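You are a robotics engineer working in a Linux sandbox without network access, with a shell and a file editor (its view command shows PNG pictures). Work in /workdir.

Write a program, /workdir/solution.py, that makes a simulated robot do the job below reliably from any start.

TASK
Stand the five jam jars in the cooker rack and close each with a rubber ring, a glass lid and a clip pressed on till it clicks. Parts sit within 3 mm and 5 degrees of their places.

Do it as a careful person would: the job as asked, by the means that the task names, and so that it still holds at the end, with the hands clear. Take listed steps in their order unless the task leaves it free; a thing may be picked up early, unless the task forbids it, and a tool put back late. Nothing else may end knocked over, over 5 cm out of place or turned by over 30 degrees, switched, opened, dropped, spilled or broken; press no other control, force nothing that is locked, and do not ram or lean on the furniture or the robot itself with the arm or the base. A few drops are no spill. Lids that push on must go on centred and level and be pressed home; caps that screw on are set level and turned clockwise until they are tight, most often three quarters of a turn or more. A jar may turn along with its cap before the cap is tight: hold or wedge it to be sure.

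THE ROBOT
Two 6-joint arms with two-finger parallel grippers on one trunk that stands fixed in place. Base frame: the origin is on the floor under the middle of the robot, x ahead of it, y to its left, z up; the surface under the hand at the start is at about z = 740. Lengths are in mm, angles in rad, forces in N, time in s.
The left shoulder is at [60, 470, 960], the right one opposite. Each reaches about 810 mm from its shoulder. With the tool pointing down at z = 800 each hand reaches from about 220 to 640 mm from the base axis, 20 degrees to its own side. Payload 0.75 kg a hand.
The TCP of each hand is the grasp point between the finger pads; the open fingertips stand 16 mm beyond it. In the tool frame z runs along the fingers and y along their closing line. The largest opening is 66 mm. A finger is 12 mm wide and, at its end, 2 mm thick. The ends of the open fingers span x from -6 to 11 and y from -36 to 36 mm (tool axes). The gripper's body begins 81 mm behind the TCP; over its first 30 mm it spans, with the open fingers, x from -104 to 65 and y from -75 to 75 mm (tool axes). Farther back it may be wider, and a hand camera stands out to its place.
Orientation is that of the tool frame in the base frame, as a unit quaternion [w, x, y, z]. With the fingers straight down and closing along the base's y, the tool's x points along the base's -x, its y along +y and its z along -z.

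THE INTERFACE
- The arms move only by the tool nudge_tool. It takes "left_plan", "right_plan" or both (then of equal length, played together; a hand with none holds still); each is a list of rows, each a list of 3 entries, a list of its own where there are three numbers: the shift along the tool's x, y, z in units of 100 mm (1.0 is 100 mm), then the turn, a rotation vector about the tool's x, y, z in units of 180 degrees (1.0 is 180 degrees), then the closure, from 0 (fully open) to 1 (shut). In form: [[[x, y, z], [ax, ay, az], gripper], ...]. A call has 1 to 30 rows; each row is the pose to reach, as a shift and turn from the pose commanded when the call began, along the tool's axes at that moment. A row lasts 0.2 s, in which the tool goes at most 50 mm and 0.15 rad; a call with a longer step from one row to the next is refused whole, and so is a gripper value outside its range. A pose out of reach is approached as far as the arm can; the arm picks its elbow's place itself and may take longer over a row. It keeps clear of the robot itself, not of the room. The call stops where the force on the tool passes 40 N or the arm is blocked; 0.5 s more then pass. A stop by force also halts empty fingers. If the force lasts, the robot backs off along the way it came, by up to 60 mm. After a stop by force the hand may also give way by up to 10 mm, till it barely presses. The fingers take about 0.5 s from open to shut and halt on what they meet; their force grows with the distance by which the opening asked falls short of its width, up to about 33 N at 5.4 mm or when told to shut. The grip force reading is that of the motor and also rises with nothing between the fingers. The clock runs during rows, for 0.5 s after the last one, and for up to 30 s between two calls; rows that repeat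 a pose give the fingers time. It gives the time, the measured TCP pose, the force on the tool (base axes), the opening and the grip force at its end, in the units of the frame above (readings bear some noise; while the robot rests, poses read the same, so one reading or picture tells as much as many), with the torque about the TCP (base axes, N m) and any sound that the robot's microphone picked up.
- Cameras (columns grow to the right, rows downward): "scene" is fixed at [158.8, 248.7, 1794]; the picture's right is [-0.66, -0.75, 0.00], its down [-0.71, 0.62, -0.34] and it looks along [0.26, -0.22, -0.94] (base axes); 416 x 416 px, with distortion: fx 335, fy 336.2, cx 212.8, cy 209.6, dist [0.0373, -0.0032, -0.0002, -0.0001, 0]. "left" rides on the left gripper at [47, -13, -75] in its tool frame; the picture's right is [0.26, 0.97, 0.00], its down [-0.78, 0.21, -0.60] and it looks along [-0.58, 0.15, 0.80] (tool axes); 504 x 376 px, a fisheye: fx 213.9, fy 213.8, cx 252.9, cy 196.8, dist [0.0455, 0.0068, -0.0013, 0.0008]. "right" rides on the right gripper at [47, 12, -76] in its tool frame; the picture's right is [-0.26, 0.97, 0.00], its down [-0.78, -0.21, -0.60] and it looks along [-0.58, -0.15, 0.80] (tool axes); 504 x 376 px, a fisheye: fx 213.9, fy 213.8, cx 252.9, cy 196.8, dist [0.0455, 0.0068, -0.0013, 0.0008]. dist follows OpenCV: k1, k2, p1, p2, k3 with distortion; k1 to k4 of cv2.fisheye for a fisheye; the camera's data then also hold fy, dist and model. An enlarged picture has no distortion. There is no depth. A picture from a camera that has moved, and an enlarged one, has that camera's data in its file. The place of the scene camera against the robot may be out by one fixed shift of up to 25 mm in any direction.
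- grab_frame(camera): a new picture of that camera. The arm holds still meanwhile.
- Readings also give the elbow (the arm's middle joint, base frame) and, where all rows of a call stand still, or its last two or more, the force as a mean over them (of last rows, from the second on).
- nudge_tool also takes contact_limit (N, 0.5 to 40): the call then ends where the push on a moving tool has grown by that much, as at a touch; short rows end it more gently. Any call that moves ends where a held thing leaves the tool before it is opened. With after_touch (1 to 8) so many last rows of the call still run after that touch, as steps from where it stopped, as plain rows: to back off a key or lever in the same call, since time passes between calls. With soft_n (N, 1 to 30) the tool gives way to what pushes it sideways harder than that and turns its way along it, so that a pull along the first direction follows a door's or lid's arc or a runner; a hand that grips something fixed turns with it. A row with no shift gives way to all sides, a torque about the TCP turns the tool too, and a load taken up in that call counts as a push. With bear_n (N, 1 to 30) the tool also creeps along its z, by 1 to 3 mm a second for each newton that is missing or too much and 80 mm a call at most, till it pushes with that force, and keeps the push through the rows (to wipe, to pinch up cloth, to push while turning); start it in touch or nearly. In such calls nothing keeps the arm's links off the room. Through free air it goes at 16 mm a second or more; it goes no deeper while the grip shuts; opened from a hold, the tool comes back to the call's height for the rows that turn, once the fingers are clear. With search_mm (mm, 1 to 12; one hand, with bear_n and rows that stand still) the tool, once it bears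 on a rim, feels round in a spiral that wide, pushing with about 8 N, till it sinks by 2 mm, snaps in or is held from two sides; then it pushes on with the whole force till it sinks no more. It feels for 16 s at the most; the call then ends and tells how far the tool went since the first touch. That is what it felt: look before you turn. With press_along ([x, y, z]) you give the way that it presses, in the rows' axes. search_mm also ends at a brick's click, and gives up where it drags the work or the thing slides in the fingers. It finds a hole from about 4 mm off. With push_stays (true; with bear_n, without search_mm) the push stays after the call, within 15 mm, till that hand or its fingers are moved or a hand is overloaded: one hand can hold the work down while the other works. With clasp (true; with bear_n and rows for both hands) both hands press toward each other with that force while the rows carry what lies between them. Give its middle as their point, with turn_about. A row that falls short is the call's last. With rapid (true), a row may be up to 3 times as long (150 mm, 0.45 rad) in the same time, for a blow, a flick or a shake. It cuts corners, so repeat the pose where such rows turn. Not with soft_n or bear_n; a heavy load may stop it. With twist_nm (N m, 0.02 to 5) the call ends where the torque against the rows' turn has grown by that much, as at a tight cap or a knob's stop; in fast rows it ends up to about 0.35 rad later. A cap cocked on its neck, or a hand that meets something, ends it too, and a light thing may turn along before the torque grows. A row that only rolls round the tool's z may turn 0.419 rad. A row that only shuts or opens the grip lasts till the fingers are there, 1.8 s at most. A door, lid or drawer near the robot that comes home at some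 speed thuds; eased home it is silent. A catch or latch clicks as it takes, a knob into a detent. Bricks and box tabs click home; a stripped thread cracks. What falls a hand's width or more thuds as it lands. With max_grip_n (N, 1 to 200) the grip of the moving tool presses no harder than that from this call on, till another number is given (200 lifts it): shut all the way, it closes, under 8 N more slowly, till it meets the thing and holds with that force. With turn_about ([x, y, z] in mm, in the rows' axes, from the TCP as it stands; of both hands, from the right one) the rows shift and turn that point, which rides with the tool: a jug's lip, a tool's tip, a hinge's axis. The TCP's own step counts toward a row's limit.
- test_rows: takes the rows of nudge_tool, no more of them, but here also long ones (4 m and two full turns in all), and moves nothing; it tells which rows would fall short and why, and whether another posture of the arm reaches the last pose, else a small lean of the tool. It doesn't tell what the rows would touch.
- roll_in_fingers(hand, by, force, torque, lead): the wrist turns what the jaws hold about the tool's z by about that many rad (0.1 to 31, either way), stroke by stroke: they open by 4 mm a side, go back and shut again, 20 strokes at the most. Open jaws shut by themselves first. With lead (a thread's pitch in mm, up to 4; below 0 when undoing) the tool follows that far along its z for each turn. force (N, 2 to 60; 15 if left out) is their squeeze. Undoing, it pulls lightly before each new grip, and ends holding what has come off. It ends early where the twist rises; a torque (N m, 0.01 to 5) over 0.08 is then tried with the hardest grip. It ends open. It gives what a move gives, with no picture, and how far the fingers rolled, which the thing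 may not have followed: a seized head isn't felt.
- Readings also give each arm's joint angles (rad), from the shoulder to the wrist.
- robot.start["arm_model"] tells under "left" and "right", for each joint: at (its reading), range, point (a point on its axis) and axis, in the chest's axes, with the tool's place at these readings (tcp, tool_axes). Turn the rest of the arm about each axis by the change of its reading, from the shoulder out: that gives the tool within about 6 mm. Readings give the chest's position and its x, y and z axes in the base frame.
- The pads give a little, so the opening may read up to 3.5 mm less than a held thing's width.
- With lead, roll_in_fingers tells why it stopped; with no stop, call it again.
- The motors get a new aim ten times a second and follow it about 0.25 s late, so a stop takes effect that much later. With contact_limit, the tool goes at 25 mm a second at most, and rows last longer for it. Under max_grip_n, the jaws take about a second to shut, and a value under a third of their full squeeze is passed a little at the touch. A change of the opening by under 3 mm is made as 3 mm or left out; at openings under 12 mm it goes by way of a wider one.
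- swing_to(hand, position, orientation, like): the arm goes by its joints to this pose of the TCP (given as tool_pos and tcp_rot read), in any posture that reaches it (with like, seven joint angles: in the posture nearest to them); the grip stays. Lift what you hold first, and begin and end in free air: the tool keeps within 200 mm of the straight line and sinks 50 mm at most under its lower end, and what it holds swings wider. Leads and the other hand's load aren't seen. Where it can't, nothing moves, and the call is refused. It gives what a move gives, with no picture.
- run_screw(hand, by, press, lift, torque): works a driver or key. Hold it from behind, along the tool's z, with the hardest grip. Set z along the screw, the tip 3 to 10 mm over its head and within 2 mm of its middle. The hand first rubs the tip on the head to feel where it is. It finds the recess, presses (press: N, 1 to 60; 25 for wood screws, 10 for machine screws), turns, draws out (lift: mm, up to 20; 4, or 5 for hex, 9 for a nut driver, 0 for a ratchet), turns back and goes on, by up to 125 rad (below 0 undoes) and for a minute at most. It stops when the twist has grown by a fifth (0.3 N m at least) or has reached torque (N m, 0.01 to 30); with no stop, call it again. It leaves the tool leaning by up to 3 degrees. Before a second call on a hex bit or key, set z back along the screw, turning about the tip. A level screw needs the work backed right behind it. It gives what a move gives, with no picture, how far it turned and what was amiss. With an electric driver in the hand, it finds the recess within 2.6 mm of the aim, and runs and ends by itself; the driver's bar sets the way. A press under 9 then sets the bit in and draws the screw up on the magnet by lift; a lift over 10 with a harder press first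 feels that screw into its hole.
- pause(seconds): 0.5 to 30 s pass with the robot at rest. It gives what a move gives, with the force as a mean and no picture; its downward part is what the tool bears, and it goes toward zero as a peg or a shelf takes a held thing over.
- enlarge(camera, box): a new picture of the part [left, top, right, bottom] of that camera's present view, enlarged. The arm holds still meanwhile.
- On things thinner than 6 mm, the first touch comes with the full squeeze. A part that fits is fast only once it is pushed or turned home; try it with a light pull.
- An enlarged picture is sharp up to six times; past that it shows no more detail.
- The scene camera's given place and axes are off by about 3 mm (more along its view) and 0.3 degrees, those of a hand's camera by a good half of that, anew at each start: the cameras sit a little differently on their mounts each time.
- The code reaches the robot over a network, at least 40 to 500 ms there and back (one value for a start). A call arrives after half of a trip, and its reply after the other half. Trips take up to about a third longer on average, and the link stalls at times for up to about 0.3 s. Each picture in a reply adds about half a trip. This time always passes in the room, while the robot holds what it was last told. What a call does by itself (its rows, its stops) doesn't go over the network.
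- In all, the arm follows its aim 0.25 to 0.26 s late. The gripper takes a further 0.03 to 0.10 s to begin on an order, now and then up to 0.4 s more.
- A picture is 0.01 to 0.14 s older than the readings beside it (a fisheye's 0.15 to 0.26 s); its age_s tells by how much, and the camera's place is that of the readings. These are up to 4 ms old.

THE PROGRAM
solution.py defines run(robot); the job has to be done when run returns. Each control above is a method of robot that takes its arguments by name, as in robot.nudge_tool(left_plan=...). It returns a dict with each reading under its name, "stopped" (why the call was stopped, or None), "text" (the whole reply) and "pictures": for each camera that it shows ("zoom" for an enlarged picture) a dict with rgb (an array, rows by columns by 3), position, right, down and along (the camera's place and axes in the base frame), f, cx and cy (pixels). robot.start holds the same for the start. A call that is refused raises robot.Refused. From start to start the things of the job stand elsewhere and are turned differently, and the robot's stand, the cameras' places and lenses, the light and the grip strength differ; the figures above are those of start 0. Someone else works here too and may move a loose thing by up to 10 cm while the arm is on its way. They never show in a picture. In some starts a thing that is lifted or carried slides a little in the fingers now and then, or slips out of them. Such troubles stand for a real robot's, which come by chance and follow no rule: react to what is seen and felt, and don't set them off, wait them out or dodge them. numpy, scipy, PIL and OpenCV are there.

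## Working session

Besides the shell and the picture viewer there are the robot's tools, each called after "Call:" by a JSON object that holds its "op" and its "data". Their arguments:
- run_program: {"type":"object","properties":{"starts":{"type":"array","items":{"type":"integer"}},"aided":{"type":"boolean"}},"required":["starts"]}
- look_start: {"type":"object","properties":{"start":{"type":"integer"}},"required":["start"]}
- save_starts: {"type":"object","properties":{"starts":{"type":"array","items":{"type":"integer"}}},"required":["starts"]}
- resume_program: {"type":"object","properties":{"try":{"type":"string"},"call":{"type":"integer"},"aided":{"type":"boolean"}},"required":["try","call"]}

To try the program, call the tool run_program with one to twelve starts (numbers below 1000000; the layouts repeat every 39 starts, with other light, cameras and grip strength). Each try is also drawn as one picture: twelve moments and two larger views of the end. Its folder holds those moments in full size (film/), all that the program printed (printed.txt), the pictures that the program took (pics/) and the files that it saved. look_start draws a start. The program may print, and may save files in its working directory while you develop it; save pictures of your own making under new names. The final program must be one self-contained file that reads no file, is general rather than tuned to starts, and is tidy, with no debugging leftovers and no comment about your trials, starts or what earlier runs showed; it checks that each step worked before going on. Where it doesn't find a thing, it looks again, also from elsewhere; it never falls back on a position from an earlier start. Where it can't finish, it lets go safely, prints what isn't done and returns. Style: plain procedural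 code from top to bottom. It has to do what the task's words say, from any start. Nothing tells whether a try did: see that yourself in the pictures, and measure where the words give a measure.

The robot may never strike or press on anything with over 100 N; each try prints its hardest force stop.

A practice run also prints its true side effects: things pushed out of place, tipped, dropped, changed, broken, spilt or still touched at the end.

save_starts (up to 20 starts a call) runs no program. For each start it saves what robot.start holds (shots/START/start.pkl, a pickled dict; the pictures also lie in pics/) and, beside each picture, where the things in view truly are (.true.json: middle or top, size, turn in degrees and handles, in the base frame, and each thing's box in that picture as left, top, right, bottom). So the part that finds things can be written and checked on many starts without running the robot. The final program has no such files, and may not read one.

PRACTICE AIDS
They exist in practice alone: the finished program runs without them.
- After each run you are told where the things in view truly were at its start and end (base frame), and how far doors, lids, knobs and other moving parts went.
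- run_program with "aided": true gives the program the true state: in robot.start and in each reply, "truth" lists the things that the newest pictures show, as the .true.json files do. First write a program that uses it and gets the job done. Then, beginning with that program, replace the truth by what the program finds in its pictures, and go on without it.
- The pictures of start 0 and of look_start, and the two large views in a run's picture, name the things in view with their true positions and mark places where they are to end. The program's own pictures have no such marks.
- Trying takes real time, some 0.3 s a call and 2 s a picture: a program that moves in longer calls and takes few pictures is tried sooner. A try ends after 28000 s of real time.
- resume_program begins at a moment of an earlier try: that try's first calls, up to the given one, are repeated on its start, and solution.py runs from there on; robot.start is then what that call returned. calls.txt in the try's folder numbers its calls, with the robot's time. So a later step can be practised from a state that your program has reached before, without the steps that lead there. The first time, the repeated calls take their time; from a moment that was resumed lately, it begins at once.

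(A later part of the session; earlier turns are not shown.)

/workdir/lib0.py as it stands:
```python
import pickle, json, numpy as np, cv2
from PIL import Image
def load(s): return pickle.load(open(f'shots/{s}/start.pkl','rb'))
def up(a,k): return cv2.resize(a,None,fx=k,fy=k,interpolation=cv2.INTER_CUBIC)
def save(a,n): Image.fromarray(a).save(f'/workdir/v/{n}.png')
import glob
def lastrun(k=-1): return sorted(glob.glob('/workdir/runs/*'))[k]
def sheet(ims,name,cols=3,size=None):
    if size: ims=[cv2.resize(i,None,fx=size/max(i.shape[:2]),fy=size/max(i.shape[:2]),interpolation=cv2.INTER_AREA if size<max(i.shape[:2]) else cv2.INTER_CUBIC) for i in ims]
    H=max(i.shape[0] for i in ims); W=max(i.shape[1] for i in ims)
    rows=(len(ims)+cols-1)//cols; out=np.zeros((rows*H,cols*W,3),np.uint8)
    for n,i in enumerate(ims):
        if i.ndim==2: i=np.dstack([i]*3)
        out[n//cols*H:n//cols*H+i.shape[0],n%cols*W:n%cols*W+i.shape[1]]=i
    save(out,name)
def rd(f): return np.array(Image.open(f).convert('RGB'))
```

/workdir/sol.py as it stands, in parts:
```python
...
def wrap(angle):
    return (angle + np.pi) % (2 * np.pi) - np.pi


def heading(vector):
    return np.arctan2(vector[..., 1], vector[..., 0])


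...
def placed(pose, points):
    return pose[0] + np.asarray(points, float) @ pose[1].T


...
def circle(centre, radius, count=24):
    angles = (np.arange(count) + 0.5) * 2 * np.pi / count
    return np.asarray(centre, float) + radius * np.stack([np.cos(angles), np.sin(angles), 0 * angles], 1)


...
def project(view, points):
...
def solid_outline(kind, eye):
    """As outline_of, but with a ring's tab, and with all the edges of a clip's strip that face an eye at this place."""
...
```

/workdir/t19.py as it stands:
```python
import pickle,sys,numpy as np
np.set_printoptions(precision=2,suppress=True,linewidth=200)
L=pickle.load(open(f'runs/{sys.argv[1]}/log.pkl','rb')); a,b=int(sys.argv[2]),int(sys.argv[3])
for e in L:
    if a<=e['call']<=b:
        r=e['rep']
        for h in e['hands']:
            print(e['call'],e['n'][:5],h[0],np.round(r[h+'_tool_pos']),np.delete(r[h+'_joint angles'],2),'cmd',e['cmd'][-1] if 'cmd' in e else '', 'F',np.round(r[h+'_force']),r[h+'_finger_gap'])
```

View /workdir/v/a.png

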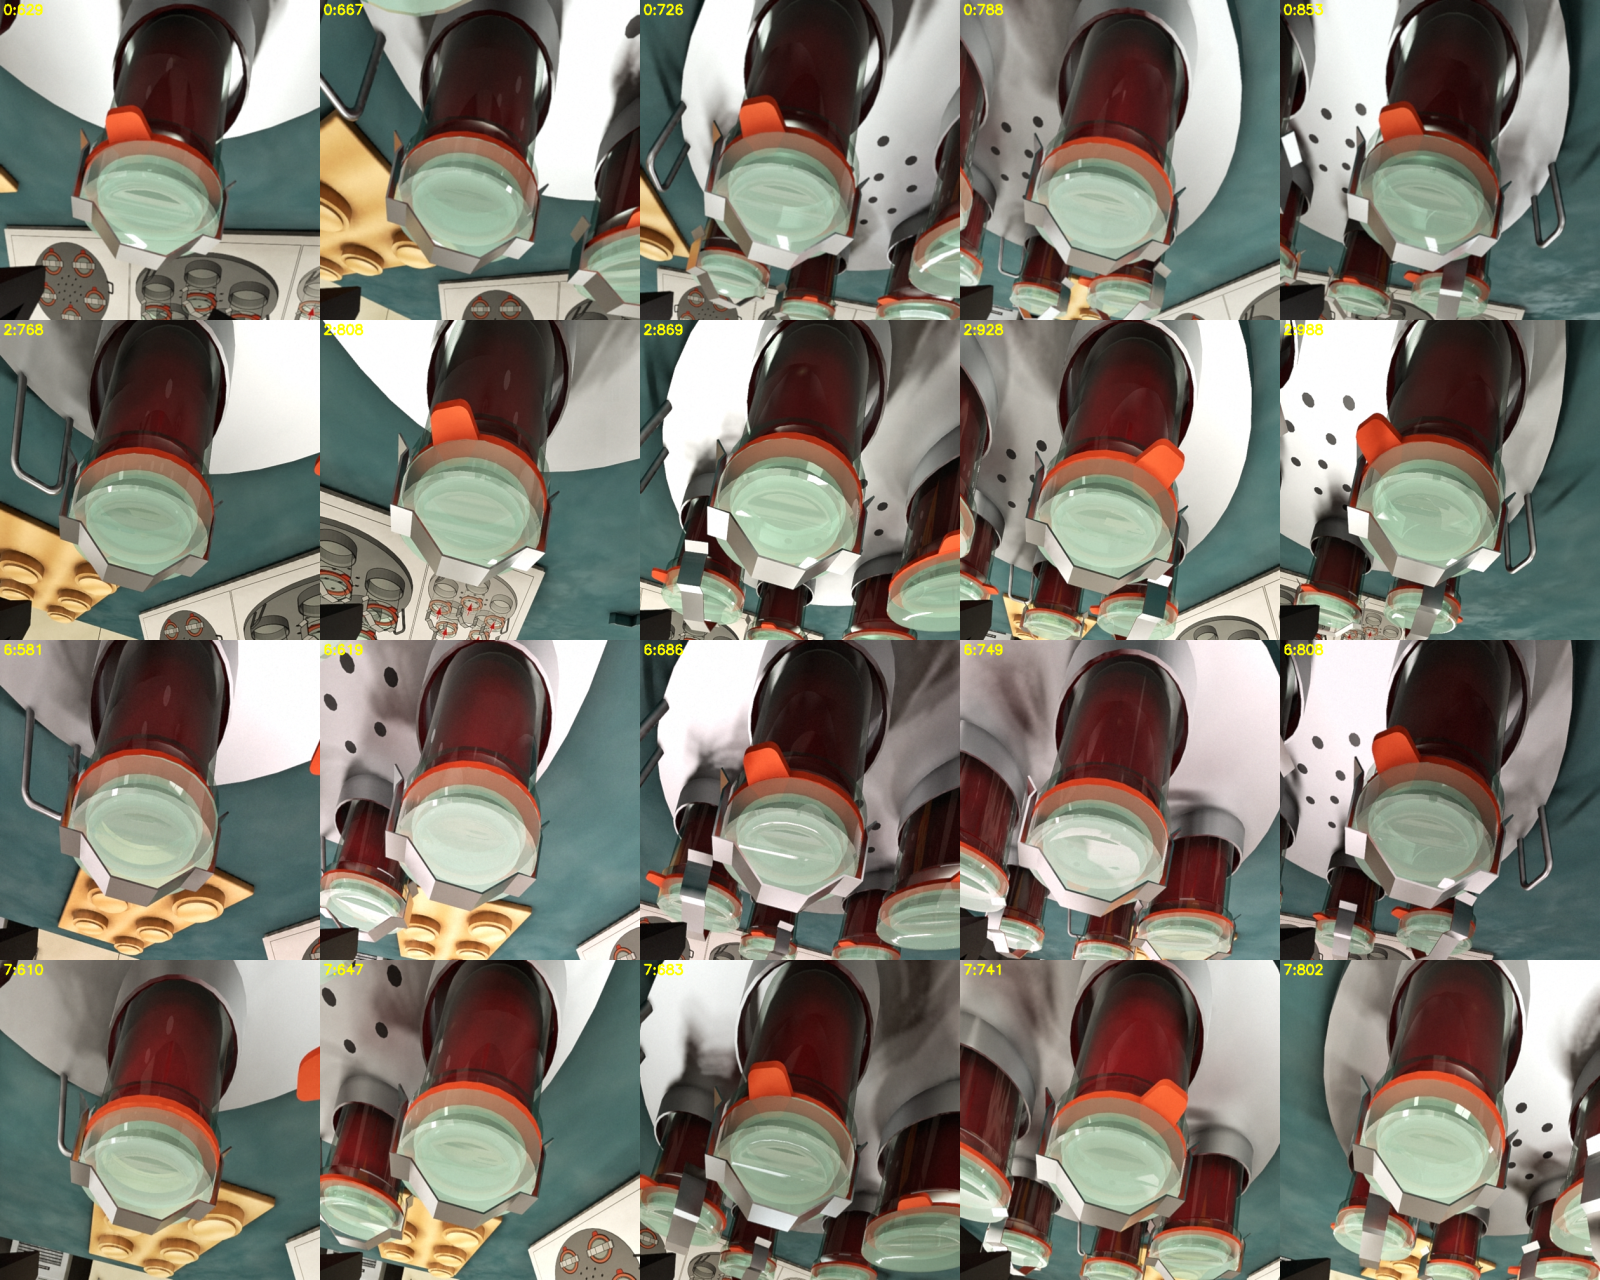

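View /workdir/v/card.png

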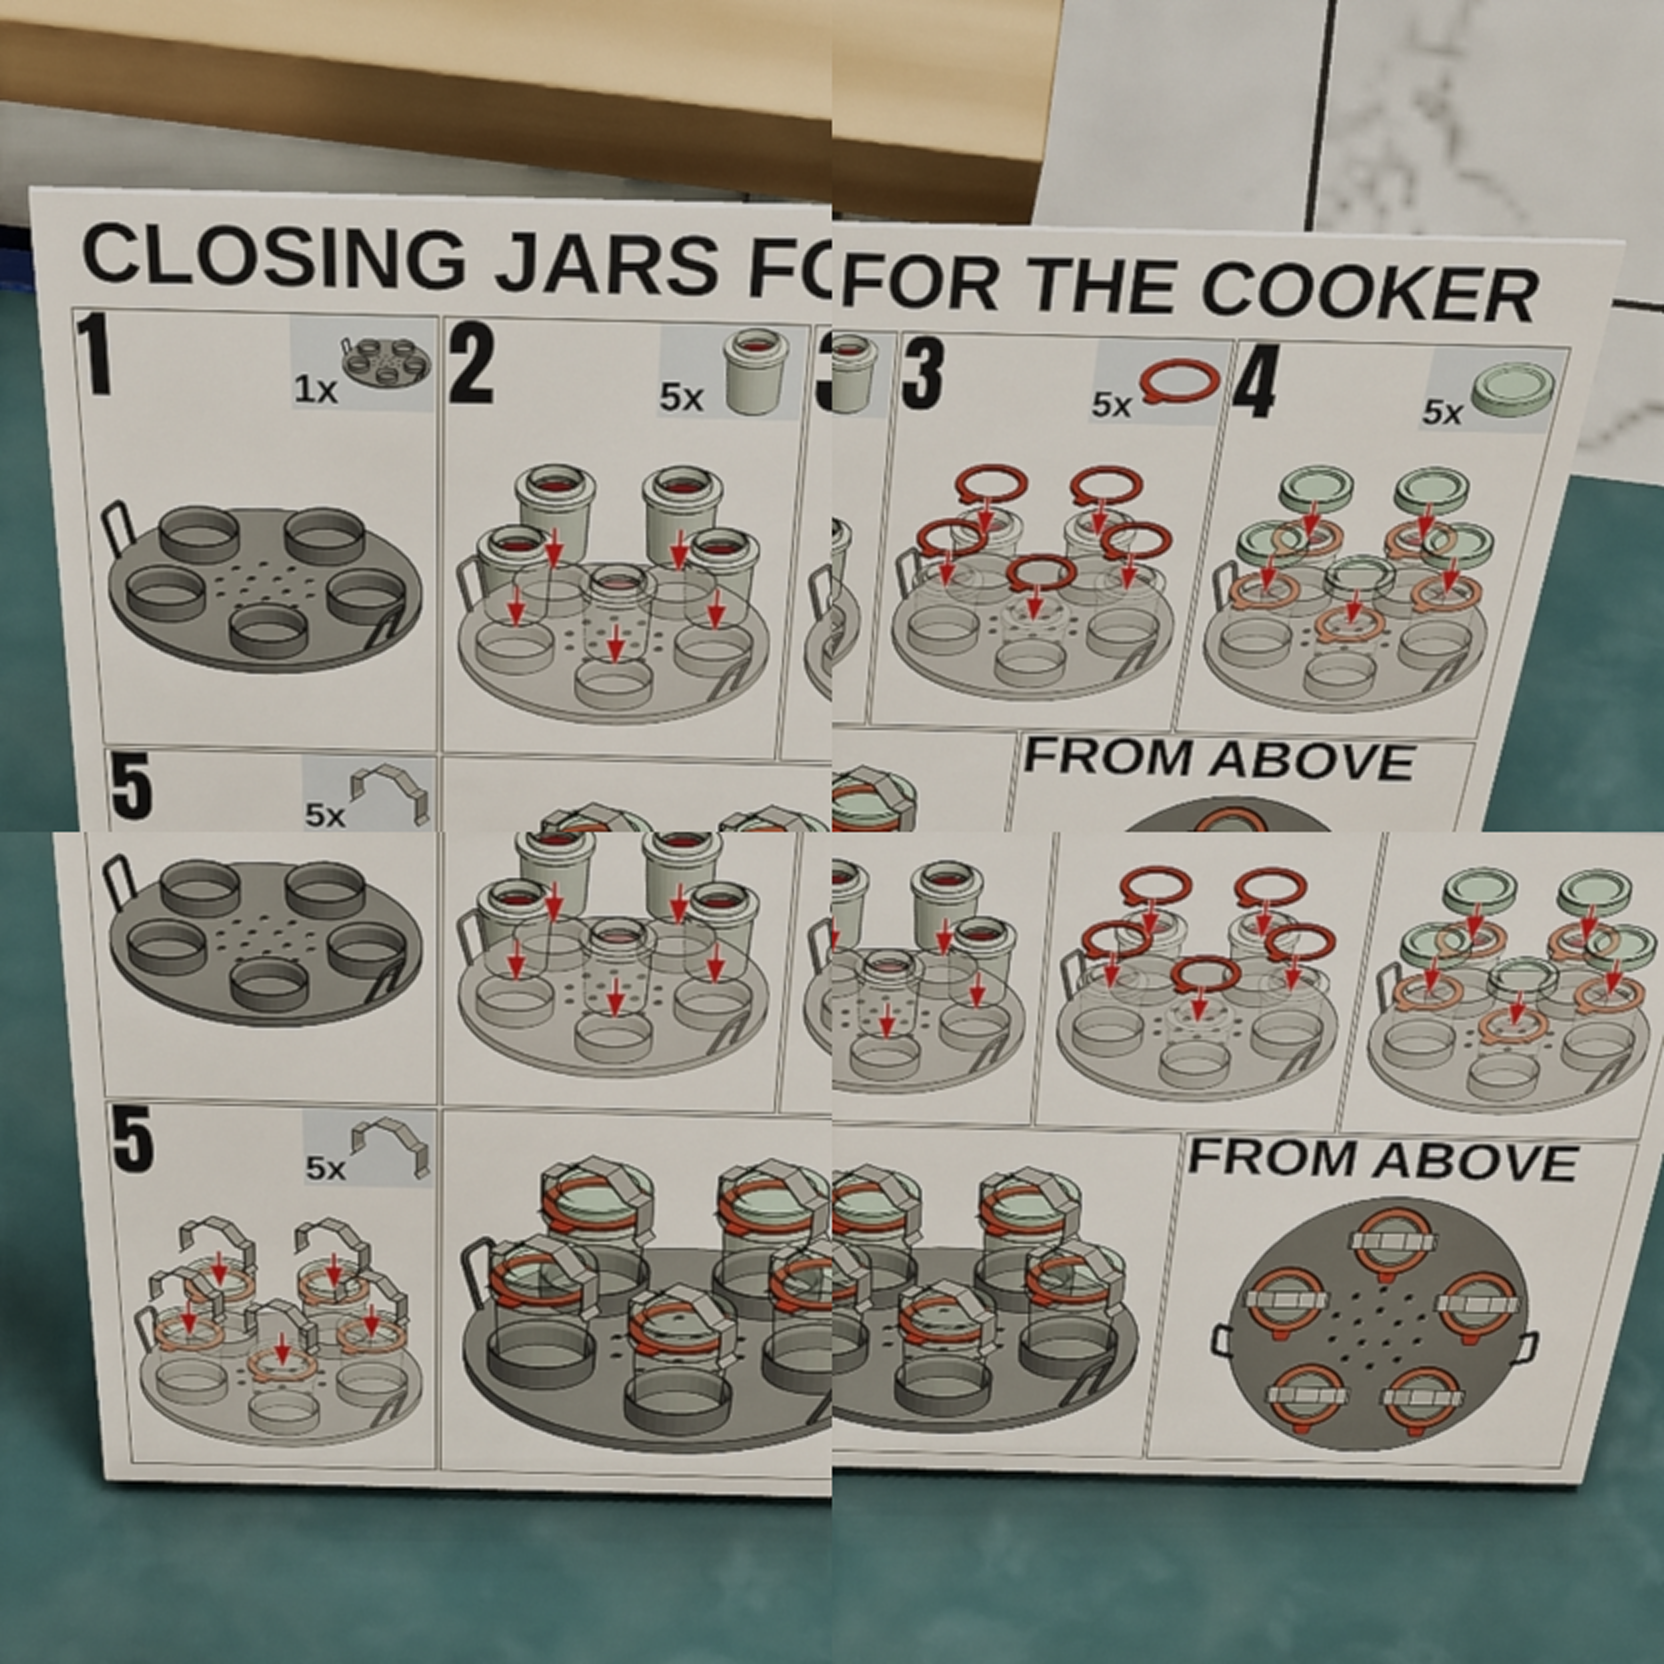

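```bash
cd /workdir && python3 - <<'E'
import pickle
from sol import *
np.set_printoptions(precision=0,suppress=True)
for s in (0,2,3,4,5,6,7):
    o=[]
    for v in pickle.load(open(f'runs/026_start{s}/views.pkl','rb')):
        for n in v.get('notes',[]):
            if n[0]=='left': o.append(np.degrees(wrap(2*(heading(n[2][1][:,1])-v['rack']['yaw']))/2))
    print(s,np.array(o))
E
sed -n '/^\[4[89][0-9]\]/,/^\[600\]/p' runs/026_start1/out.txt | cut -c1-150 | head -60
```

```text
0 [-22. -38.  -7. -82.  -7.]
2 [-71.   4.   5. -87.   4.]
3 [  0.  15. -74.  31. -59.]
4 [-25. -27.  64. -11.]
5 [-71. -41.   5. -87. -11.]
6 [-78.  86.  11.  71.  -4.]
7 [ 90.  89.  14.  75. -75.]
[483]   held lid 0.58 [ 2.  -1.5 -2.4] deg [-0.3  0.1 -0.5]
[483]   under ring 0.79 [-0.1  0.   0.3] deg [0. 0. 0.]
[488] down True miss [0.5 0.2 0.8] F [0.7 1.2 2.4] 54.2
[491]   sight lid 0.95 [0.4 0.2 0.2] deg [ -0.  -0. -90.]
[491] MOVE lid right 32 66 0.62 [ 368.3 -222.5  740. ] -> [583.  -88.2 810. ] seat
[497]   sight lid 0.91 [0.6 0.2 0.2] deg [0. 0. 0.]
[502] grip lid 54.5 miss [ 2.8  1.6 -0.1] F [-2.1 -1.4  2. ]
[504] STOP stopped in row 8 (right hand): the held thing left the tool; the commanded pose is now the measured one
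[504] PUT FAILED 0.0
[511] rack seen [ 0.3 -0.2  0. ] 0.24
[511] MOVE lid right 32 66 0.69 [ 264.1 -193.5  740. ] -> [583.  -88.2 810. ] seat
[515]   sight lid 0.85 [-0.1 -0.1  0.3] deg [0. 0. 0.]
[521] grip lid 54.5 miss [ 0.5  1.2 -0.4] F [-2.1 -2.   1.9]
[529]   held lid 0.55 [ 1.4 -0.7 -0.3] deg [-0.1 -0.4  0. ]
[529]   under ring 0.75 [0.4 0.4 0.5] deg [0. 0. 0.]
[533] down True miss [-0.3  0.7  0.6] F [0.6 0.1 1.9] 54.5
[536]   sight lid 0.94 [-0.1  0.9  0.2] deg [  -0.   -0. -120.]
[536] MOVE lid right 20 66 0.31 [ 385.3 -150.7  740. ] -> [470.9  -0.7 810. ] seat
[541]   sight lid 0.82 [0.4 0.4 1.4] deg [0. 0. 0.]
[546] grip lid 54.7 miss [2.7 1.8 1.6] F [-2.2 -2.   3.5]
[552]   held lid 0.72 [ 2.3 -1.8 -0.3] deg [-0.4 -0.3  0.3]
[552]   under ring 0.79 [-0.   0.3  0.5] deg [0. 0. 0.]
[556] down False miss [-0.2 -0.2  6.1] F [-4.4 -5.7  4.4] 54.7
[562]   held lid 0.77 [-0.1 -0.   0.1] deg [-0.5  0.7 -0.6]
[562]   under ring 0.85 [-0.2  0.2  0.7] deg [0. 0. 0.]
[569] down False miss [1.  1.3 5.7] F [-1.7 -1.5  5.9] 54.7
[575]   held lid 0.77 [ 0. -0. -0.] deg [-0.1  0.1 -1.3]
[575]   under ring 0.84 [0.2 0.7 0.2] deg [0. 0. 0.]
[580] down False miss [2.1 1.5 6.5] F [-0.8 -1.   6.8] 54.7
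[581] PUT FAILED 54.7
[593]   sight lid 0.82 [ 2.  -0.2 -0.1] deg [0. 0. 0.]
[597] rack seen [0.5 0.1 0. ] -0.12
[597] MOVE lid right 20 66 0.3 [ 387.7 -150.5  741.3] -> [470.9  -0.7 810. ] seat
[601]   sight lid 0.81 [ 0.3 -0.  -0. ] deg [0. 0. 0.]
[607] grip lid 54.7 miss [ 0.9  1.7 -0. ] F [-1.9 -1.6  1.8]
[613]   held lid 0.72 [ 2.1  0.5 -0.1] deg [-0.1 -0.4 -1. ]
[613]   under ring 0.76 [-0.2  0.5  0.1] deg [0. 0. 0.]
[620] down False miss [2.1 2.  6.7] F [-0.7 -0.4  5. ] 54.7
[626]   held lid 0.74 [-0.1  0.  -0. ] deg [-0.2  0.2 -1. ]
[626]   under ring 0.83 [0.4 0.7 0. ] deg [0. 0. 0.]
[630] down False miss [2.1 1.  6.6] F [-3.7 -3.9  5.4] 54.7
[636]   held lid 0.77 [ 0.1 -0.  -0.2] deg [-0.3  0.4 -0.1]
[636]   under ring 0.87 [0.2 1.1 0.2] deg [0. 0. 0.]
[640] down False miss [2.1 2.1 6.4] F [1.4 1.2 7.4] 54.5
[641] PUT FAILED 54.5
[655]   sight lid 0.84 [2.4 2.1 0.2] deg [0. 0. 0.]
[659] rack seen [ 0.4 -0.1  0. ] -0.04
[659] MOVE lid right 20 66 0.32 [ 390.4 -148.4  741.5] -> [470.9  -0.7 810. ] seat
[663]   sight lid 0.82 [ 0.1 -0.3 -0.5] deg [0. 0. 0.]
[668] grip lid 54.5 miss [-0.2 -0.3 -0.2] F [-2.3 -2.   1.9]
[674]   held lid 0.74 [-0.3 -0.1  0.2] deg [ 0.1  0.  -1.7]
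[674]   under ring 0.81 [0.  1.  0.2] deg [0. 0. 0.]
[678] down False miss [1.9 0.9 6.5] F [-0.5  1.3  5. ] 54.5
[684]   held lid 0.76 [-0.1 -0.1 -0.1] deg [-0.4  0.7 -0.1]
[684]   under ring 0.85 [0.2 1.1 0.6] deg [0. 0. 0.]
[690] down False miss [1.9 2.3 5.8] F [-4.  -4.4  5.7] 54.5
[696]   held lid 0.78 [ 0.1 -0.  -0.1] deg [-0.  -0.1 -0.9]
[696]   under ring 0.84 [0.  0.7 0.2] deg [0. 0. 0.]
[702] down False miss [0.7 1.9 6.4] F [-1.6  0.3  7.3] 54.5
[703] PUT FAILED 54.5
```

```bash
cd /workdir && python3 t19.py 026_start1 500 505 | cut -c1-200; python3 - <<'E'
import pickle
from sol import *
from lib0 import *
V={v['call']:v for v in pickle.load(open(f'runs/026_start1/views.pkl','rb'))}
sheet([V[c]['rgb'] for c in (497,515,541,593,529,552)],'a',3,480)
E
```

```text
500 nudge r [ 377. -227.  770.] [ 0.46  0.71  1.62  0.42  1.21 -2.48] cmd [ 0.46  0.7   1.62  0.43  1.2  -2.48] F [-4. -2.  2.] 66.1
501 nudge r [ 378. -225.  757.] [ 0.46  0.74  1.61  0.43  1.18 -2.49] cmd [ 0.46  0.73  1.6   0.44  1.18 -2.5 ] F [-2. -1.  1.] 66.1
502 nudge r [ 379. -225.  756.] [ 0.46  0.74  1.61  0.43  1.18 -2.49] cmd [ 0.46  0.73  1.6   0.44  1.18 -2.5 ] F [-3. -1.  2.] 54.5
503 nudge r [ 381. -224.  788.] [ 0.46  0.67  1.62  0.42  1.23 -2.47] cmd [ 0.46  0.63  1.61  0.43  1.24 -2.46] F [ 4.  1. -4.] 54.5
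504 nudge r [ 382. -222.  891.] [ 0.46  0.48  1.55  0.4   1.46 -2.35] cmd [ 0.46  0.44  1.54  0.4   1.46 -2.35] F [ 0.  0. -1.] 0.0
505 nudge r [ 382. -223.  892.] [ 0.46  0.48  1.55  0.4   1.46 -2.35] cmd [ 0.46  0.48  1.55  0.4   1.46 -2.35] F [-1. -1. -0.] 65.9
```

View /workdir/v/a.png

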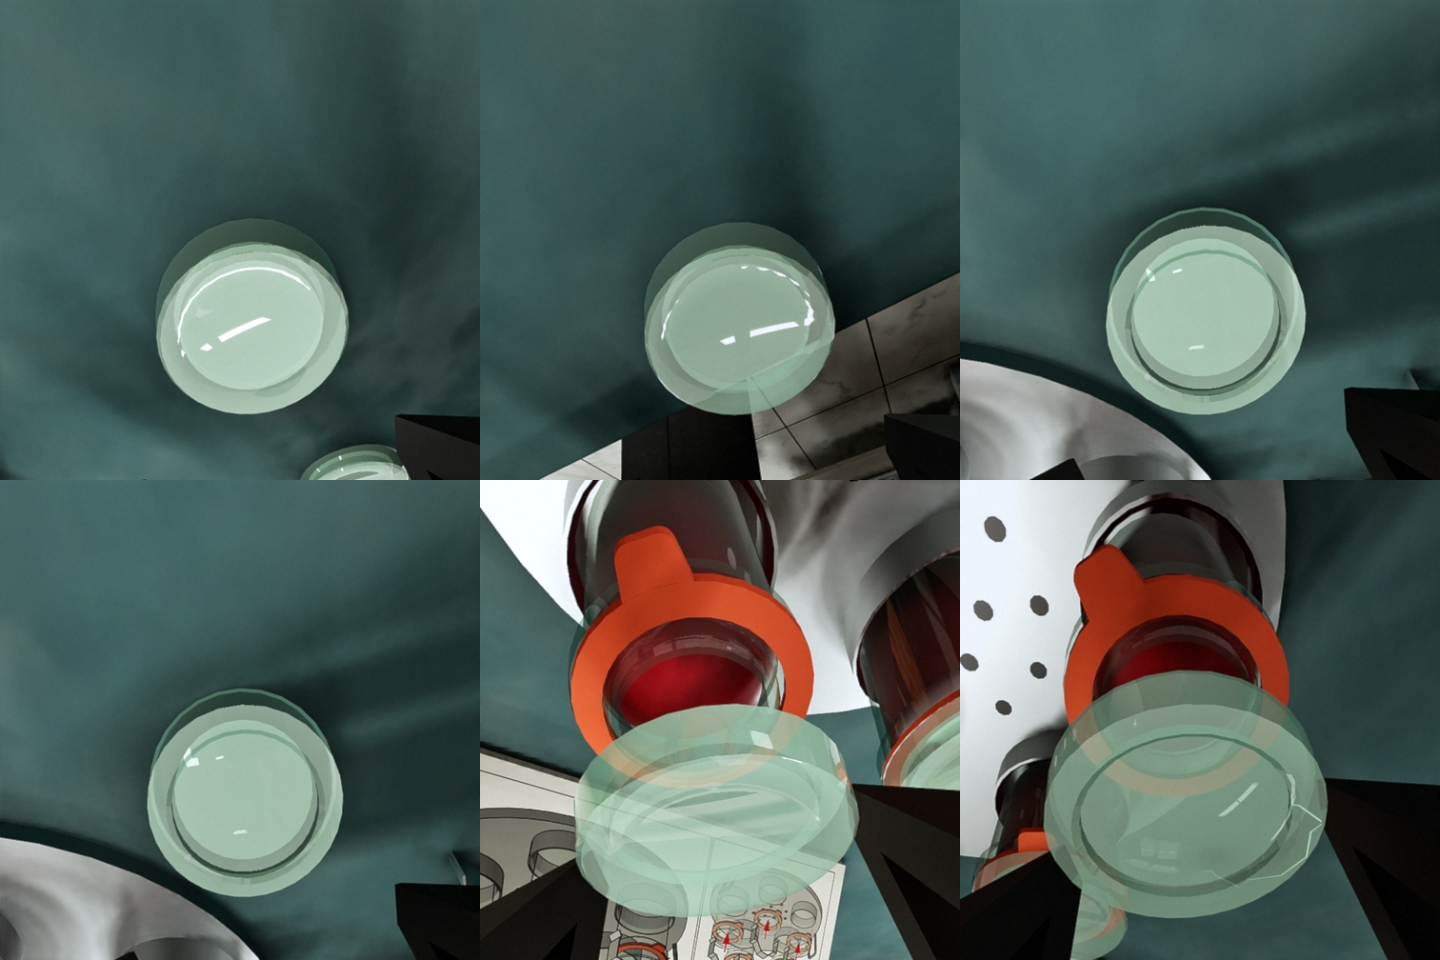

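```bash
cd /workdir && for s in 0 1 2 3 4 5 6 7; do echo -n "$s: "; awk '/grip ring/{printf "%s>",$4; r=1} /down (True|False)/{if(r){printf "%s ",$NF}; r=0} /PUT FAILED/{if(r) printf "LOST "; r=0}' runs/026_start$s/out.txt; echo; done; python3 t19.py 026_start2 387 392 | cut -c1-200;  python3 t19.py 026_start4 341 346 | cut -c1-200; sed -n '/^\[33[0-9]\]/,/^\[440\]/p' runs/026_start4/out.txt | cut -c1-150 | head -30; sed -n '/^\[3[89][0-9]\]/,/^\[480\]/p' runs/026_start2/out.txt | cut -c1-150 | head -40
```

```text
0: 12.1>12.1 11.7>11.7 12.2>12.2 12.6>12.6 11.7>11.7 
1: 12.4>12.4 12.1>12.1 11.9>11.9 12.4>12.4 11.9>11.9 12.1>11.9 
2: 11.6>11.6 11.6>11.6 12.4>12.4 11.6>LOST 12.0>9.6 12.4>12.4 11.4>11.4 11.4>11.0 
3: 12.0>12.0 11.1>9.6 11.1>11.1 12.3>12.0 12.0>12.0 10.5>10.5 11.4>11.4 11.7>11.7 11.1>11.4 10.8>10.8 
4: 12.3>12.3 11.5>LOST 12.2>12.3 12.5>12.5 12.2>12.2 
5: 11.9>11.9 12.4>12.4 12.2>11.9 11.6>11.6 12.4>12.4 11.6>11.6 
6: 11.8>11.8 11.8>11.8 12.0>12.0 12.6>12.6 12.6>12.6 
7: 11.2>11.2 11.8>11.8 12.0>12.0 11.5>11.5 12.6>12.6 12.6>12.6 
387 nudge r [ 460. -332.  783.] [ 0.43  0.44  2.02 -0.46  0.46  1.13] cmd [ 0.43  0.44  2.02 -0.47  0.46  1.14] F [0. 1. 2.] 30.0
388 nudge r [ 459. -332.  769.] [ 0.43  0.48  2.02 -0.49  0.43  1.16] cmd [ 0.43  0.47  2.02 -0.51  0.42  1.18] F [-2. -0.  2.] 30.0
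389 nudge r [ 461. -330.  769.] [ 0.43  0.48  2.02 -0.5   0.42  1.17] cmd [ 0.43  0.47  2.02 -0.51  0.42  1.18] F [ 0. -0.  1.] 11.6
390 nudge r [ 459. -332.  799.] [ 0.43  0.4   2.02 -0.42  0.5   1.08] cmd [ 0.43  0.37  2.01 -0.42  0.5   1.07] F [ 0. -0. -2.] 11.6
391 nudge r [ 457. -332.  865.] [ 0.43  0.24  1.98 -0.31  0.68  0.94] cmd [ 0.42  0.16  1.93 -0.27  0.77  0.88] F [-0. -0. -2.] 0.0
392 nudge r [ 458. -331.  865.] [ 0.43  0.24  1.98 -0.3   0.68  0.94] cmd [ 0.43  0.24  1.98 -0.31  0.68  0.94] F [2. 1. 1.] 30.0
341 nudge r [ 423. -342.  771.] [ 0.38  0.43  2.05 -0.13  0.56  0.89] cmd [ 0.38  0.43  2.05 -0.14  0.55  0.91] F [-1.  1.  1.] 30.1
342 nudge r [ 423. -342.  771.] [ 0.38  0.43  2.05 -0.13  0.56  0.9 ] cmd [ 0.38  0.43  2.05 -0.14  0.55  0.91] F [-1. -1.  4.] 11.5
343 nudge r [ 421. -342.  802.] [ 0.38  0.36  2.04 -0.11  0.65  0.88] cmd [ 0.38  0.33  2.03 -0.11  0.65  0.87] F [-1.  0. -2.] 11.5
344 nudge r [ 420. -339.  894.] [ 0.38  0.16  1.95 -0.07  0.94  0.82] cmd [ 0.38  0.13  1.94 -0.07  0.93  0.82] F [-1.  0. -2.] 11.5
345 swing r [456. -39. 888.] [ 0.84  0.86  0.79 -0.04  1.39  0.77] cmd  F [6. 7. 0.] 0.0
346 nudge r [456. -39. 888.] [ 0.84  0.86  0.79 -0.04  1.39  0.77] cmd [ 0.84  0.86  0.79 -0.04  1.39  0.77] F [ 3.  2. -1.] 30.1
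[331]   sight ring 0.99 [ 0.3 -0.2  0.2] deg [0. 0. 0.]
[331] MOVE ring right 8 30 0.78 [ 432.1 -362.5  760. ] -> [491.9 -48.5 808. ] seat
[336]   sight ring 0.97 [-0.1 -0.1 -0.1] deg [0. 0. 0.]
[342] grip ring 11.5 miss [-1.   0.2 -1. ] F [-0.9 -0.6  2. ]
[345] STOP stopped (right hand): the held thing left the tool; the commanded pose is now the measured one
[345] PUT FAILED 0.0
[356] rack seen [0.3 0.  0. ] -0.0
[356] MOVE ring right 8 30 0.7 [ 500.7 -419.5  760. ] -> [491.9 -48.5 808. ] seat
[360]   sight ring 0.98 [-0.1 -0.7 -0.3] deg [0. 0. 0.]
[366] grip ring 12.2 miss [ 0.5  0.8 -1.2] F [0.9 0.1 2.9]
[372]   held ring 0.9 [ 0.3 -0.   0.8] deg [-0.2 -1.  -1. ]
[372]   under jar 0.72 [ 0.7 -0.8  0. ] deg [0. 0. 0.]
[377] down True miss [1.3 1.2 3.4] F [1.1 1.  6.1] 12.3
[381]   sight ring 0.95 [ 0.4 -2.2  0.5] deg [  0.   0. 180.]
[381] MOVE ring right 8 30 0.43 [ 448.5 -278.4  760. ] -> [359.5   5.3 808. ] seat
[386]   sight ring 0.97 [ 0.1 -0.2  0.2] deg [0. 0. 0.]
[392] grip ring 12.5 miss [ 1.1 -0.  -0.1] F [-0.6 -0.7  2.6]
[398]   held ring 0.94 [ 0.2 -0.1  0.4] deg [-0.  -0.7  0.7]
[398]   under jar 0.66 [-0.2 -0.7  0. ] deg [0. 0. 0.]
[404] down True miss [0.1 1.  1.5] F [0.3 0.5 4. ] 12.5
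[408]   sight ring 0.97 [ 0.4 -1.8 -0. ] deg [  0.   0. 180.]
[408] MOVE ring right 20 30 0.4 [ 534.5 -251.5  760. ] -> [ 436.  -118.5  808. ] seat
[413]   sight ring 1.0 [-0.3 -0.6  0. ] deg [0. 0. 0.]
[419] grip ring 12.2 miss [ 1.1 -0.6  1. ] F [-1.7 -1.1  1.7]
[425]   held ring 0.88 [-0.   1.3  0.9] deg [ 0.8  0.3 -0.6]
[425]   under jar 0.9 [-0.4  0.1  0. ] deg [0. 0. 0.]
[430] down True miss [1.1 0.5 1.3] F [-0.3 -1.8  2.2] 12.2
[434]   sight ring 0.99 [0.2 0.4 0.3] deg [  0.   0. -60.]
[434] NO MOVE ring [array([561.2, -37.5, 740. ])]
[434] MOVE lid right 20 66 0.45 [ 329.1 -300.4  740.5] -> [446.5  25.1 810. ] seat
[383]   sight ring 0.96 [-0.8 -0.5 -1.7] deg [  0.    0.  164.7]
[389] grip ring 11.6 miss [-0.1  1.2 -1.4] F [-0.2 -0.2  1.5]
[391] STOP stopped in row 4 (right hand): the held thing left the tool; the commanded pose is now the measured one
[391] PUT FAILED 0.0
[402] rack seen [-0.3  0.4  0. ] 0.1
[402] MOVE ring right 20 30 1.5 [ 560.9 -374.6  760. ] -> [449.8  93.  808. ] seat
[408]   sight ring 0.96 [ 0.2 -0.5 -1. ] deg [  -0.    -0.  -175.1]
[415] grip ring 12.0 miss [-0.3 -0.4 -0.3] F [-0.9 -0.6  2.7]
[421]   held ring 0.94 [-0.4  0.1  0.3] deg [ 0.3 -0.6  0.3]
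[421]   under jar 0.87 [-0.3  0.8  0. ] deg [0. 0. 0.]
[426] down True miss [-1.5 -1.3 -2.1] F [-4.9 -8.1  1.5] 9.6
[430]   sight ring 0.96 [-0.4 -1.6  0.5] deg [  -0.   -0. -135.]
[430] MOVE ring right 8 30 1.27 [ 468.3 -330.1  760. ] -> [523.4 -26.7 808. ] seat
[435]   sight ring 0.97 [-0.3  0.7 -1.4] deg [-31.2   1.3 169.4]
[435] MOVE ring right 8 30 1.74 [ 483.5 -244.7  760. ] -> [523.4 -26.7 808. ] seat
[440]   sight ring 0.96 [ 0.6  0.3 -0.8] deg [  -0.   -0. -141.]
[448] grip ring 12.4 miss [ 0.2  0.3 -0.2] F [ 0.2 -0.1  1.8]
[454]   held ring 0.87 [ 0.1  0.1 -0.1] deg [ 0.  -0.3 -0.2]
[454]   under jar 0.8 [-0.9 -1.6  0. ] deg [0. 0. 0.]
[459] down True miss [0.7 1.  0.9] F [-7.5 -5.1  1.4] 12.4
[463]   sight ring 0.96 [3.9 0.3 0. ] deg [  -0.   -0. -105.]
[463] MOVE ring right 20 30 0.58 [526.4 -28.  808. ] -> [523.4 -26.7 808. ] seat
[468]   sight ring 0.96 [-0.2 -0.8 -0.4] deg [ -0.   -0.  -99.6]
[474] grip ring 11.4 miss [1.3 0.2 0.8] F [0.8 0.6 4.3]
[480]   held ring 0.76 [1.  1.6 0.8] deg [ 0.2 -0.2 -0.9]
```

```bash
cd /workdir && sed -n '/^\[60[0-9]\]/,/^\[722\]/p' runs/026_start2/out.txt | cut -c1-120 | grep -v "sight\|rack seen" | head -40; echo; sed -n '/^\[68[7-9]\]/,/^\[722\]/p;/^\[69[0-9]\]/,/^\[715\]/p' runs/026_start6/out.txt | cut -c1-230 | uniq | head -8; python3 t19.py 026_start6 694 708 | cut -c1-160; python3 - <<'E'
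import pickle
from sol import *
from lib0 import *
ims=[]
for s,cs in ((2,(615,653,710,715)),(0,(526,)),(3,(701,))):
  V={v['call']:v for v in pickle.load(open(f'runs/026_start{s}/views.pkl','rb'))}
  for c in cs:
    v=V[c]; im=v['rgb'].copy()
    for kind,pose in v.get('fits',[]):
        for p in project(v,placed(pose,solid_outline(kind,(v["place"]-pose[0])@pose[1])[0][::2])): cv2.circle(im,tuple(np.int32(np.clip(p,-9,999).round())),1,(0,0,255),-1)
    ims.append(im)
sheet(ims,'a',3,450)
E
```

```text
[609] grip lid 54.8 miss [-0.3 -0.3  0.3] F [-2.1 -2.   1.7]
[615]   held lid 0.58 [ 0.8 -0.  -0.2] deg [-0.1 -0.6 -0.5]
[615]   under ring 0.38 [ 0.   0.3 -0.2] deg [0. 0. 0.]
[615] PUT FAILED 54.8
[633] MOVE lid right 20 66 0.59 [ 309.4 -284.4  739.5] -> [527.4 -26.2 810. ] seat
[647] grip lid 54.8 miss [ 0.2 -0.   0.2] F [-1.9 -1.6  3.3]
[653]   held lid 0.58 [ 0.   0.  -0.6] deg [ 0.  -0.2 -0.5]
[653]   under ring 0.44 [-0.2 -0.  -0.7] deg [0. 0. 0.]
[653] PUT FAILED 54.8
[670] MOVE lid right 20 66 0.59 [ 309.8 -283.7  739.6] -> [527.4 -26.2 810. ] seat
[681] grip lid 54.8 miss [-0.1 -0.3  0.2] F [-1.9 -1.1  4.8]
[687]   held lid 0.52 [ 0.4  0.  -0.6] deg [ 0.1 -0.1 -0.4]
[687]   under ring 0.47 [-0.2  0.1 -0.4] deg [0. 0. 0.]
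[691] down True miss [0.1 0.3 0.9] F [-0.4 -0.6  3.2] 54.8
[694] MOVE lid right 20 66 0.42 [ 298.2 -380.5  740. ] -> [444.2   3.4 810. ] seat
[704] grip lid 54.6 miss [6.2 3.2 0.9] F [-2.2 -0.7  3.9]
[710]   HELD WIDE lid 0.33 [0.3 4.6 0.6] deg [-3.2  7.5 -0.5]
[710]   under ring 0.65 [-1.1  1.3 -0.4] deg [0. 0. 0.]
[715]   HELD WIDE lid 0.66 [-2.7 -0.1 -1.7] deg [ 3.8 -7.5  0.2]
[715]   under ring 0.73 [-1.1  0.7 -0.3] deg [0. 0. 0.]
[720]   held lid 0.66 [ 0.2  0.  -0.2] deg [-0.1 -0.1 -1. ]
[720]   under ring 0.68 [-1.   0.7 -0.3] deg [0. 0. 0.]
[724] down True miss [-0.2 -0.3  0.6] F [-3.  -4.1  2. ] 54.6
[727] kept state
[727] MOVE clip left -40 66 2.67 [361.4 401.2 740. ] -> [529.1 -32.9 821.4] seat
[742] grip clip 61.2 miss [1.5 0.7 0.3] F [-1.3 -0.2  2.4]
[750]   held clip 0.85 [-1.4 -0.2  0.6] deg [ 0.   0.5 -0.2]
[750]   under lid 0.88 [ 0.3  1.3 -0.1] deg [0. 0. 0.]
[756] down True miss [-0.1 -1.3  2.4] F [-5.3  4.4  3.4] 61.2
[764] press 34 F [-4.   4.  28.7] moved [-0.1 -1.4 -1.7] 0.38 ['heard: snap']
[768]   left clip 0.88 [-1.1 -2.4  0.7] deg [-0.2  0.  -0.5]
[768]     on lid 0.68 [-0.  -1.   0.1] deg [0. 0. 0.]
[768] MOVE clip left -40 66 5.01 [304.4 142.7 740. ] -> [591.5  40.1 821.4] seat
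[782] grip clip 61.2 miss [ 1.  -0.7  0.2] F [-2.4  1.7  2.7]
[790]   held clip 0.76 [ 0.1 -1.   0.6] deg [-0.3 -0.2  0.1]
[790]   under lid 0.65 [-0.3 -1.   0.6] deg [0. 0. 0.]
[798] down True miss [ 0.7 -0.7  2.7] F [-2.3  2.2  3.3] 61.2
[804] press 26 F [-1.6 -0.5 24.1] moved [-0.5  0.5 -1.7] 0.53 ['heard: snap']
[808]   left clip 0.9 [-1.8  1.   0.6] deg [ 0.1 -0.4 -0.1]
[808]     on lid 0.6 [-0.9 -0.3  0.6] deg [0. 0. 0.]

[693]   sight clip 0.98 [-0.6 -0.1  0.8] deg [ 0.   0.  -0.2]
[702] STOP stopped in row 1 (left hand): the force on the tool passed its limit at 40 N (the readings are from after the stop); the commanded pose is now the measured one
[702] grip clip 2.0 miss [ 0.5 -2.5  5.2] F [-3.1  2.5 13. ]
[716]   sight clip 0.99 [1.5 0.7 0.4] deg [0.  0.  0.7]
[716] MOVE clip left -40 66 0.65 [411.5 340.7 740.4] -> [471.8  87.1 821.4] seat
[721]   sight clip 1.0 [ 0.2 -0.8  0. ] deg [0.  0.  0.2]
[727] grip clip 61.3 miss [0.1 0.1 0.2] F [-2.8  1.4  3.3]
[735]   held clip 0.89 [0.3 0.2 0.1] deg [-0.2  0.5  0.2]
694 nudge l [320. 146. 810.] [ 0.87  0.4   1.92  0.07  0.7  -0.06] cmd [ 0.87  0.39  1.92  0.08  0.7  -0.06] F [-0.  0.  1.] 16.8
695 nudge l [320. 144. 796.] [ 0.87  0.43  1.93  0.09  0.66 -0.06] cmd [ 0.87  0.42  1.93  0.09  0.65 -0.06] F [ 0. -1.  1.] 16.8
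696 nudge l [318. 147. 786.] [ 0.87  0.45  1.94  0.09  0.64 -0.06] cmd [ 0.87  0.45  1.93  0.09  0.63 -0.06] F [-2.  1.  2.] 16.8
697 nudge l [319. 145. 777.] [ 0.87  0.48  1.94  0.09  0.61 -0.07] cmd [ 0.87  0.47  1.94  0.09  0.6  -0.07] F [0. 0. 2.] 16.8
698 nudge l [320. 144. 777.] [ 0.87  0.48  1.94  0.09  0.6  -0.07] cmd [ 0.87  0.47  1.94  0.08  0.59 -0.07] F [-0.  1.  2.] 16.8
699 nudge l [321. 144. 776.] [ 0.87  0.48  1.94  0.09  0.59 -0.07] cmd [ 0.87  0.47  1.94  0.09  0.59 -0.07] F [0. 0. 1.] 16.8
700 nudge l [321. 144. 776.] [ 0.87  0.48  1.94  0.09  0.59 -0.07] cmd [ 0.87  0.47  1.94  0.09  0.59 -0.07] F [-1.  1.  2.] 16.8
701 nudge l [322. 144. 771.] [ 0.87  0.49  1.94  0.09  0.57 -0.07] cmd [ 0.87  0.49  1.94  0.09  0.57 -0.07] F [-2.  4. 12.] 16.8
702 nudge l [320. 142. 772.] [ 0.88  0.49  1.94  0.09  0.57 -0.07] cmd [ 0.87  0.49  1.94  0.09  0.57 -0.07] F [-1.  0.  1.] 2.0
703 nudge l [321. 142. 809.] [ 0.88  0.4   1.93  0.08  0.66 -0.06] cmd [ 0.87  0.38  1.93  0.08  0.66 -0.06] F [ 0. -0. -2.] 2.0
704 nudge l [320. 145. 897.] [ 0.87  0.21  1.87  0.08  0.9  -0.06] cmd [ 0.87  0.21  1.84  0.08  0.92 -0.06] F [-0.  0. -3.] 2.0
705 swing l [470. 358. 894.] [ 0.18  0.32  1.72  0.2   1.09 -1.22] cmd  F [-4. -1. -1.] 2.0
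706 nudge l [470. 357. 894.] [ 0.18  0.32  1.72  0.2   1.09 -1.22] cmd [ 0.18  0.31  1.7   0.21  1.09 -1.23] F [-4.  0.  0.] 2.0
707 nudge l [473. 356. 807.] [ 0.18  0.48  1.79  0.24  0.85 -1.27] cmd [ 0.19  0.47  1.8   0.24  0.85 -1.27] F [ 1. -0.  1.] 2.0
708 nudge l [471. 356. 797.] [ 0.19  0.5   1.81  0.24  0.81 -1.27] cmd [ 0.19  0.49  1.81  0.24  0.81 -1.27] F [ 1. -0.  2.] 2.0
```

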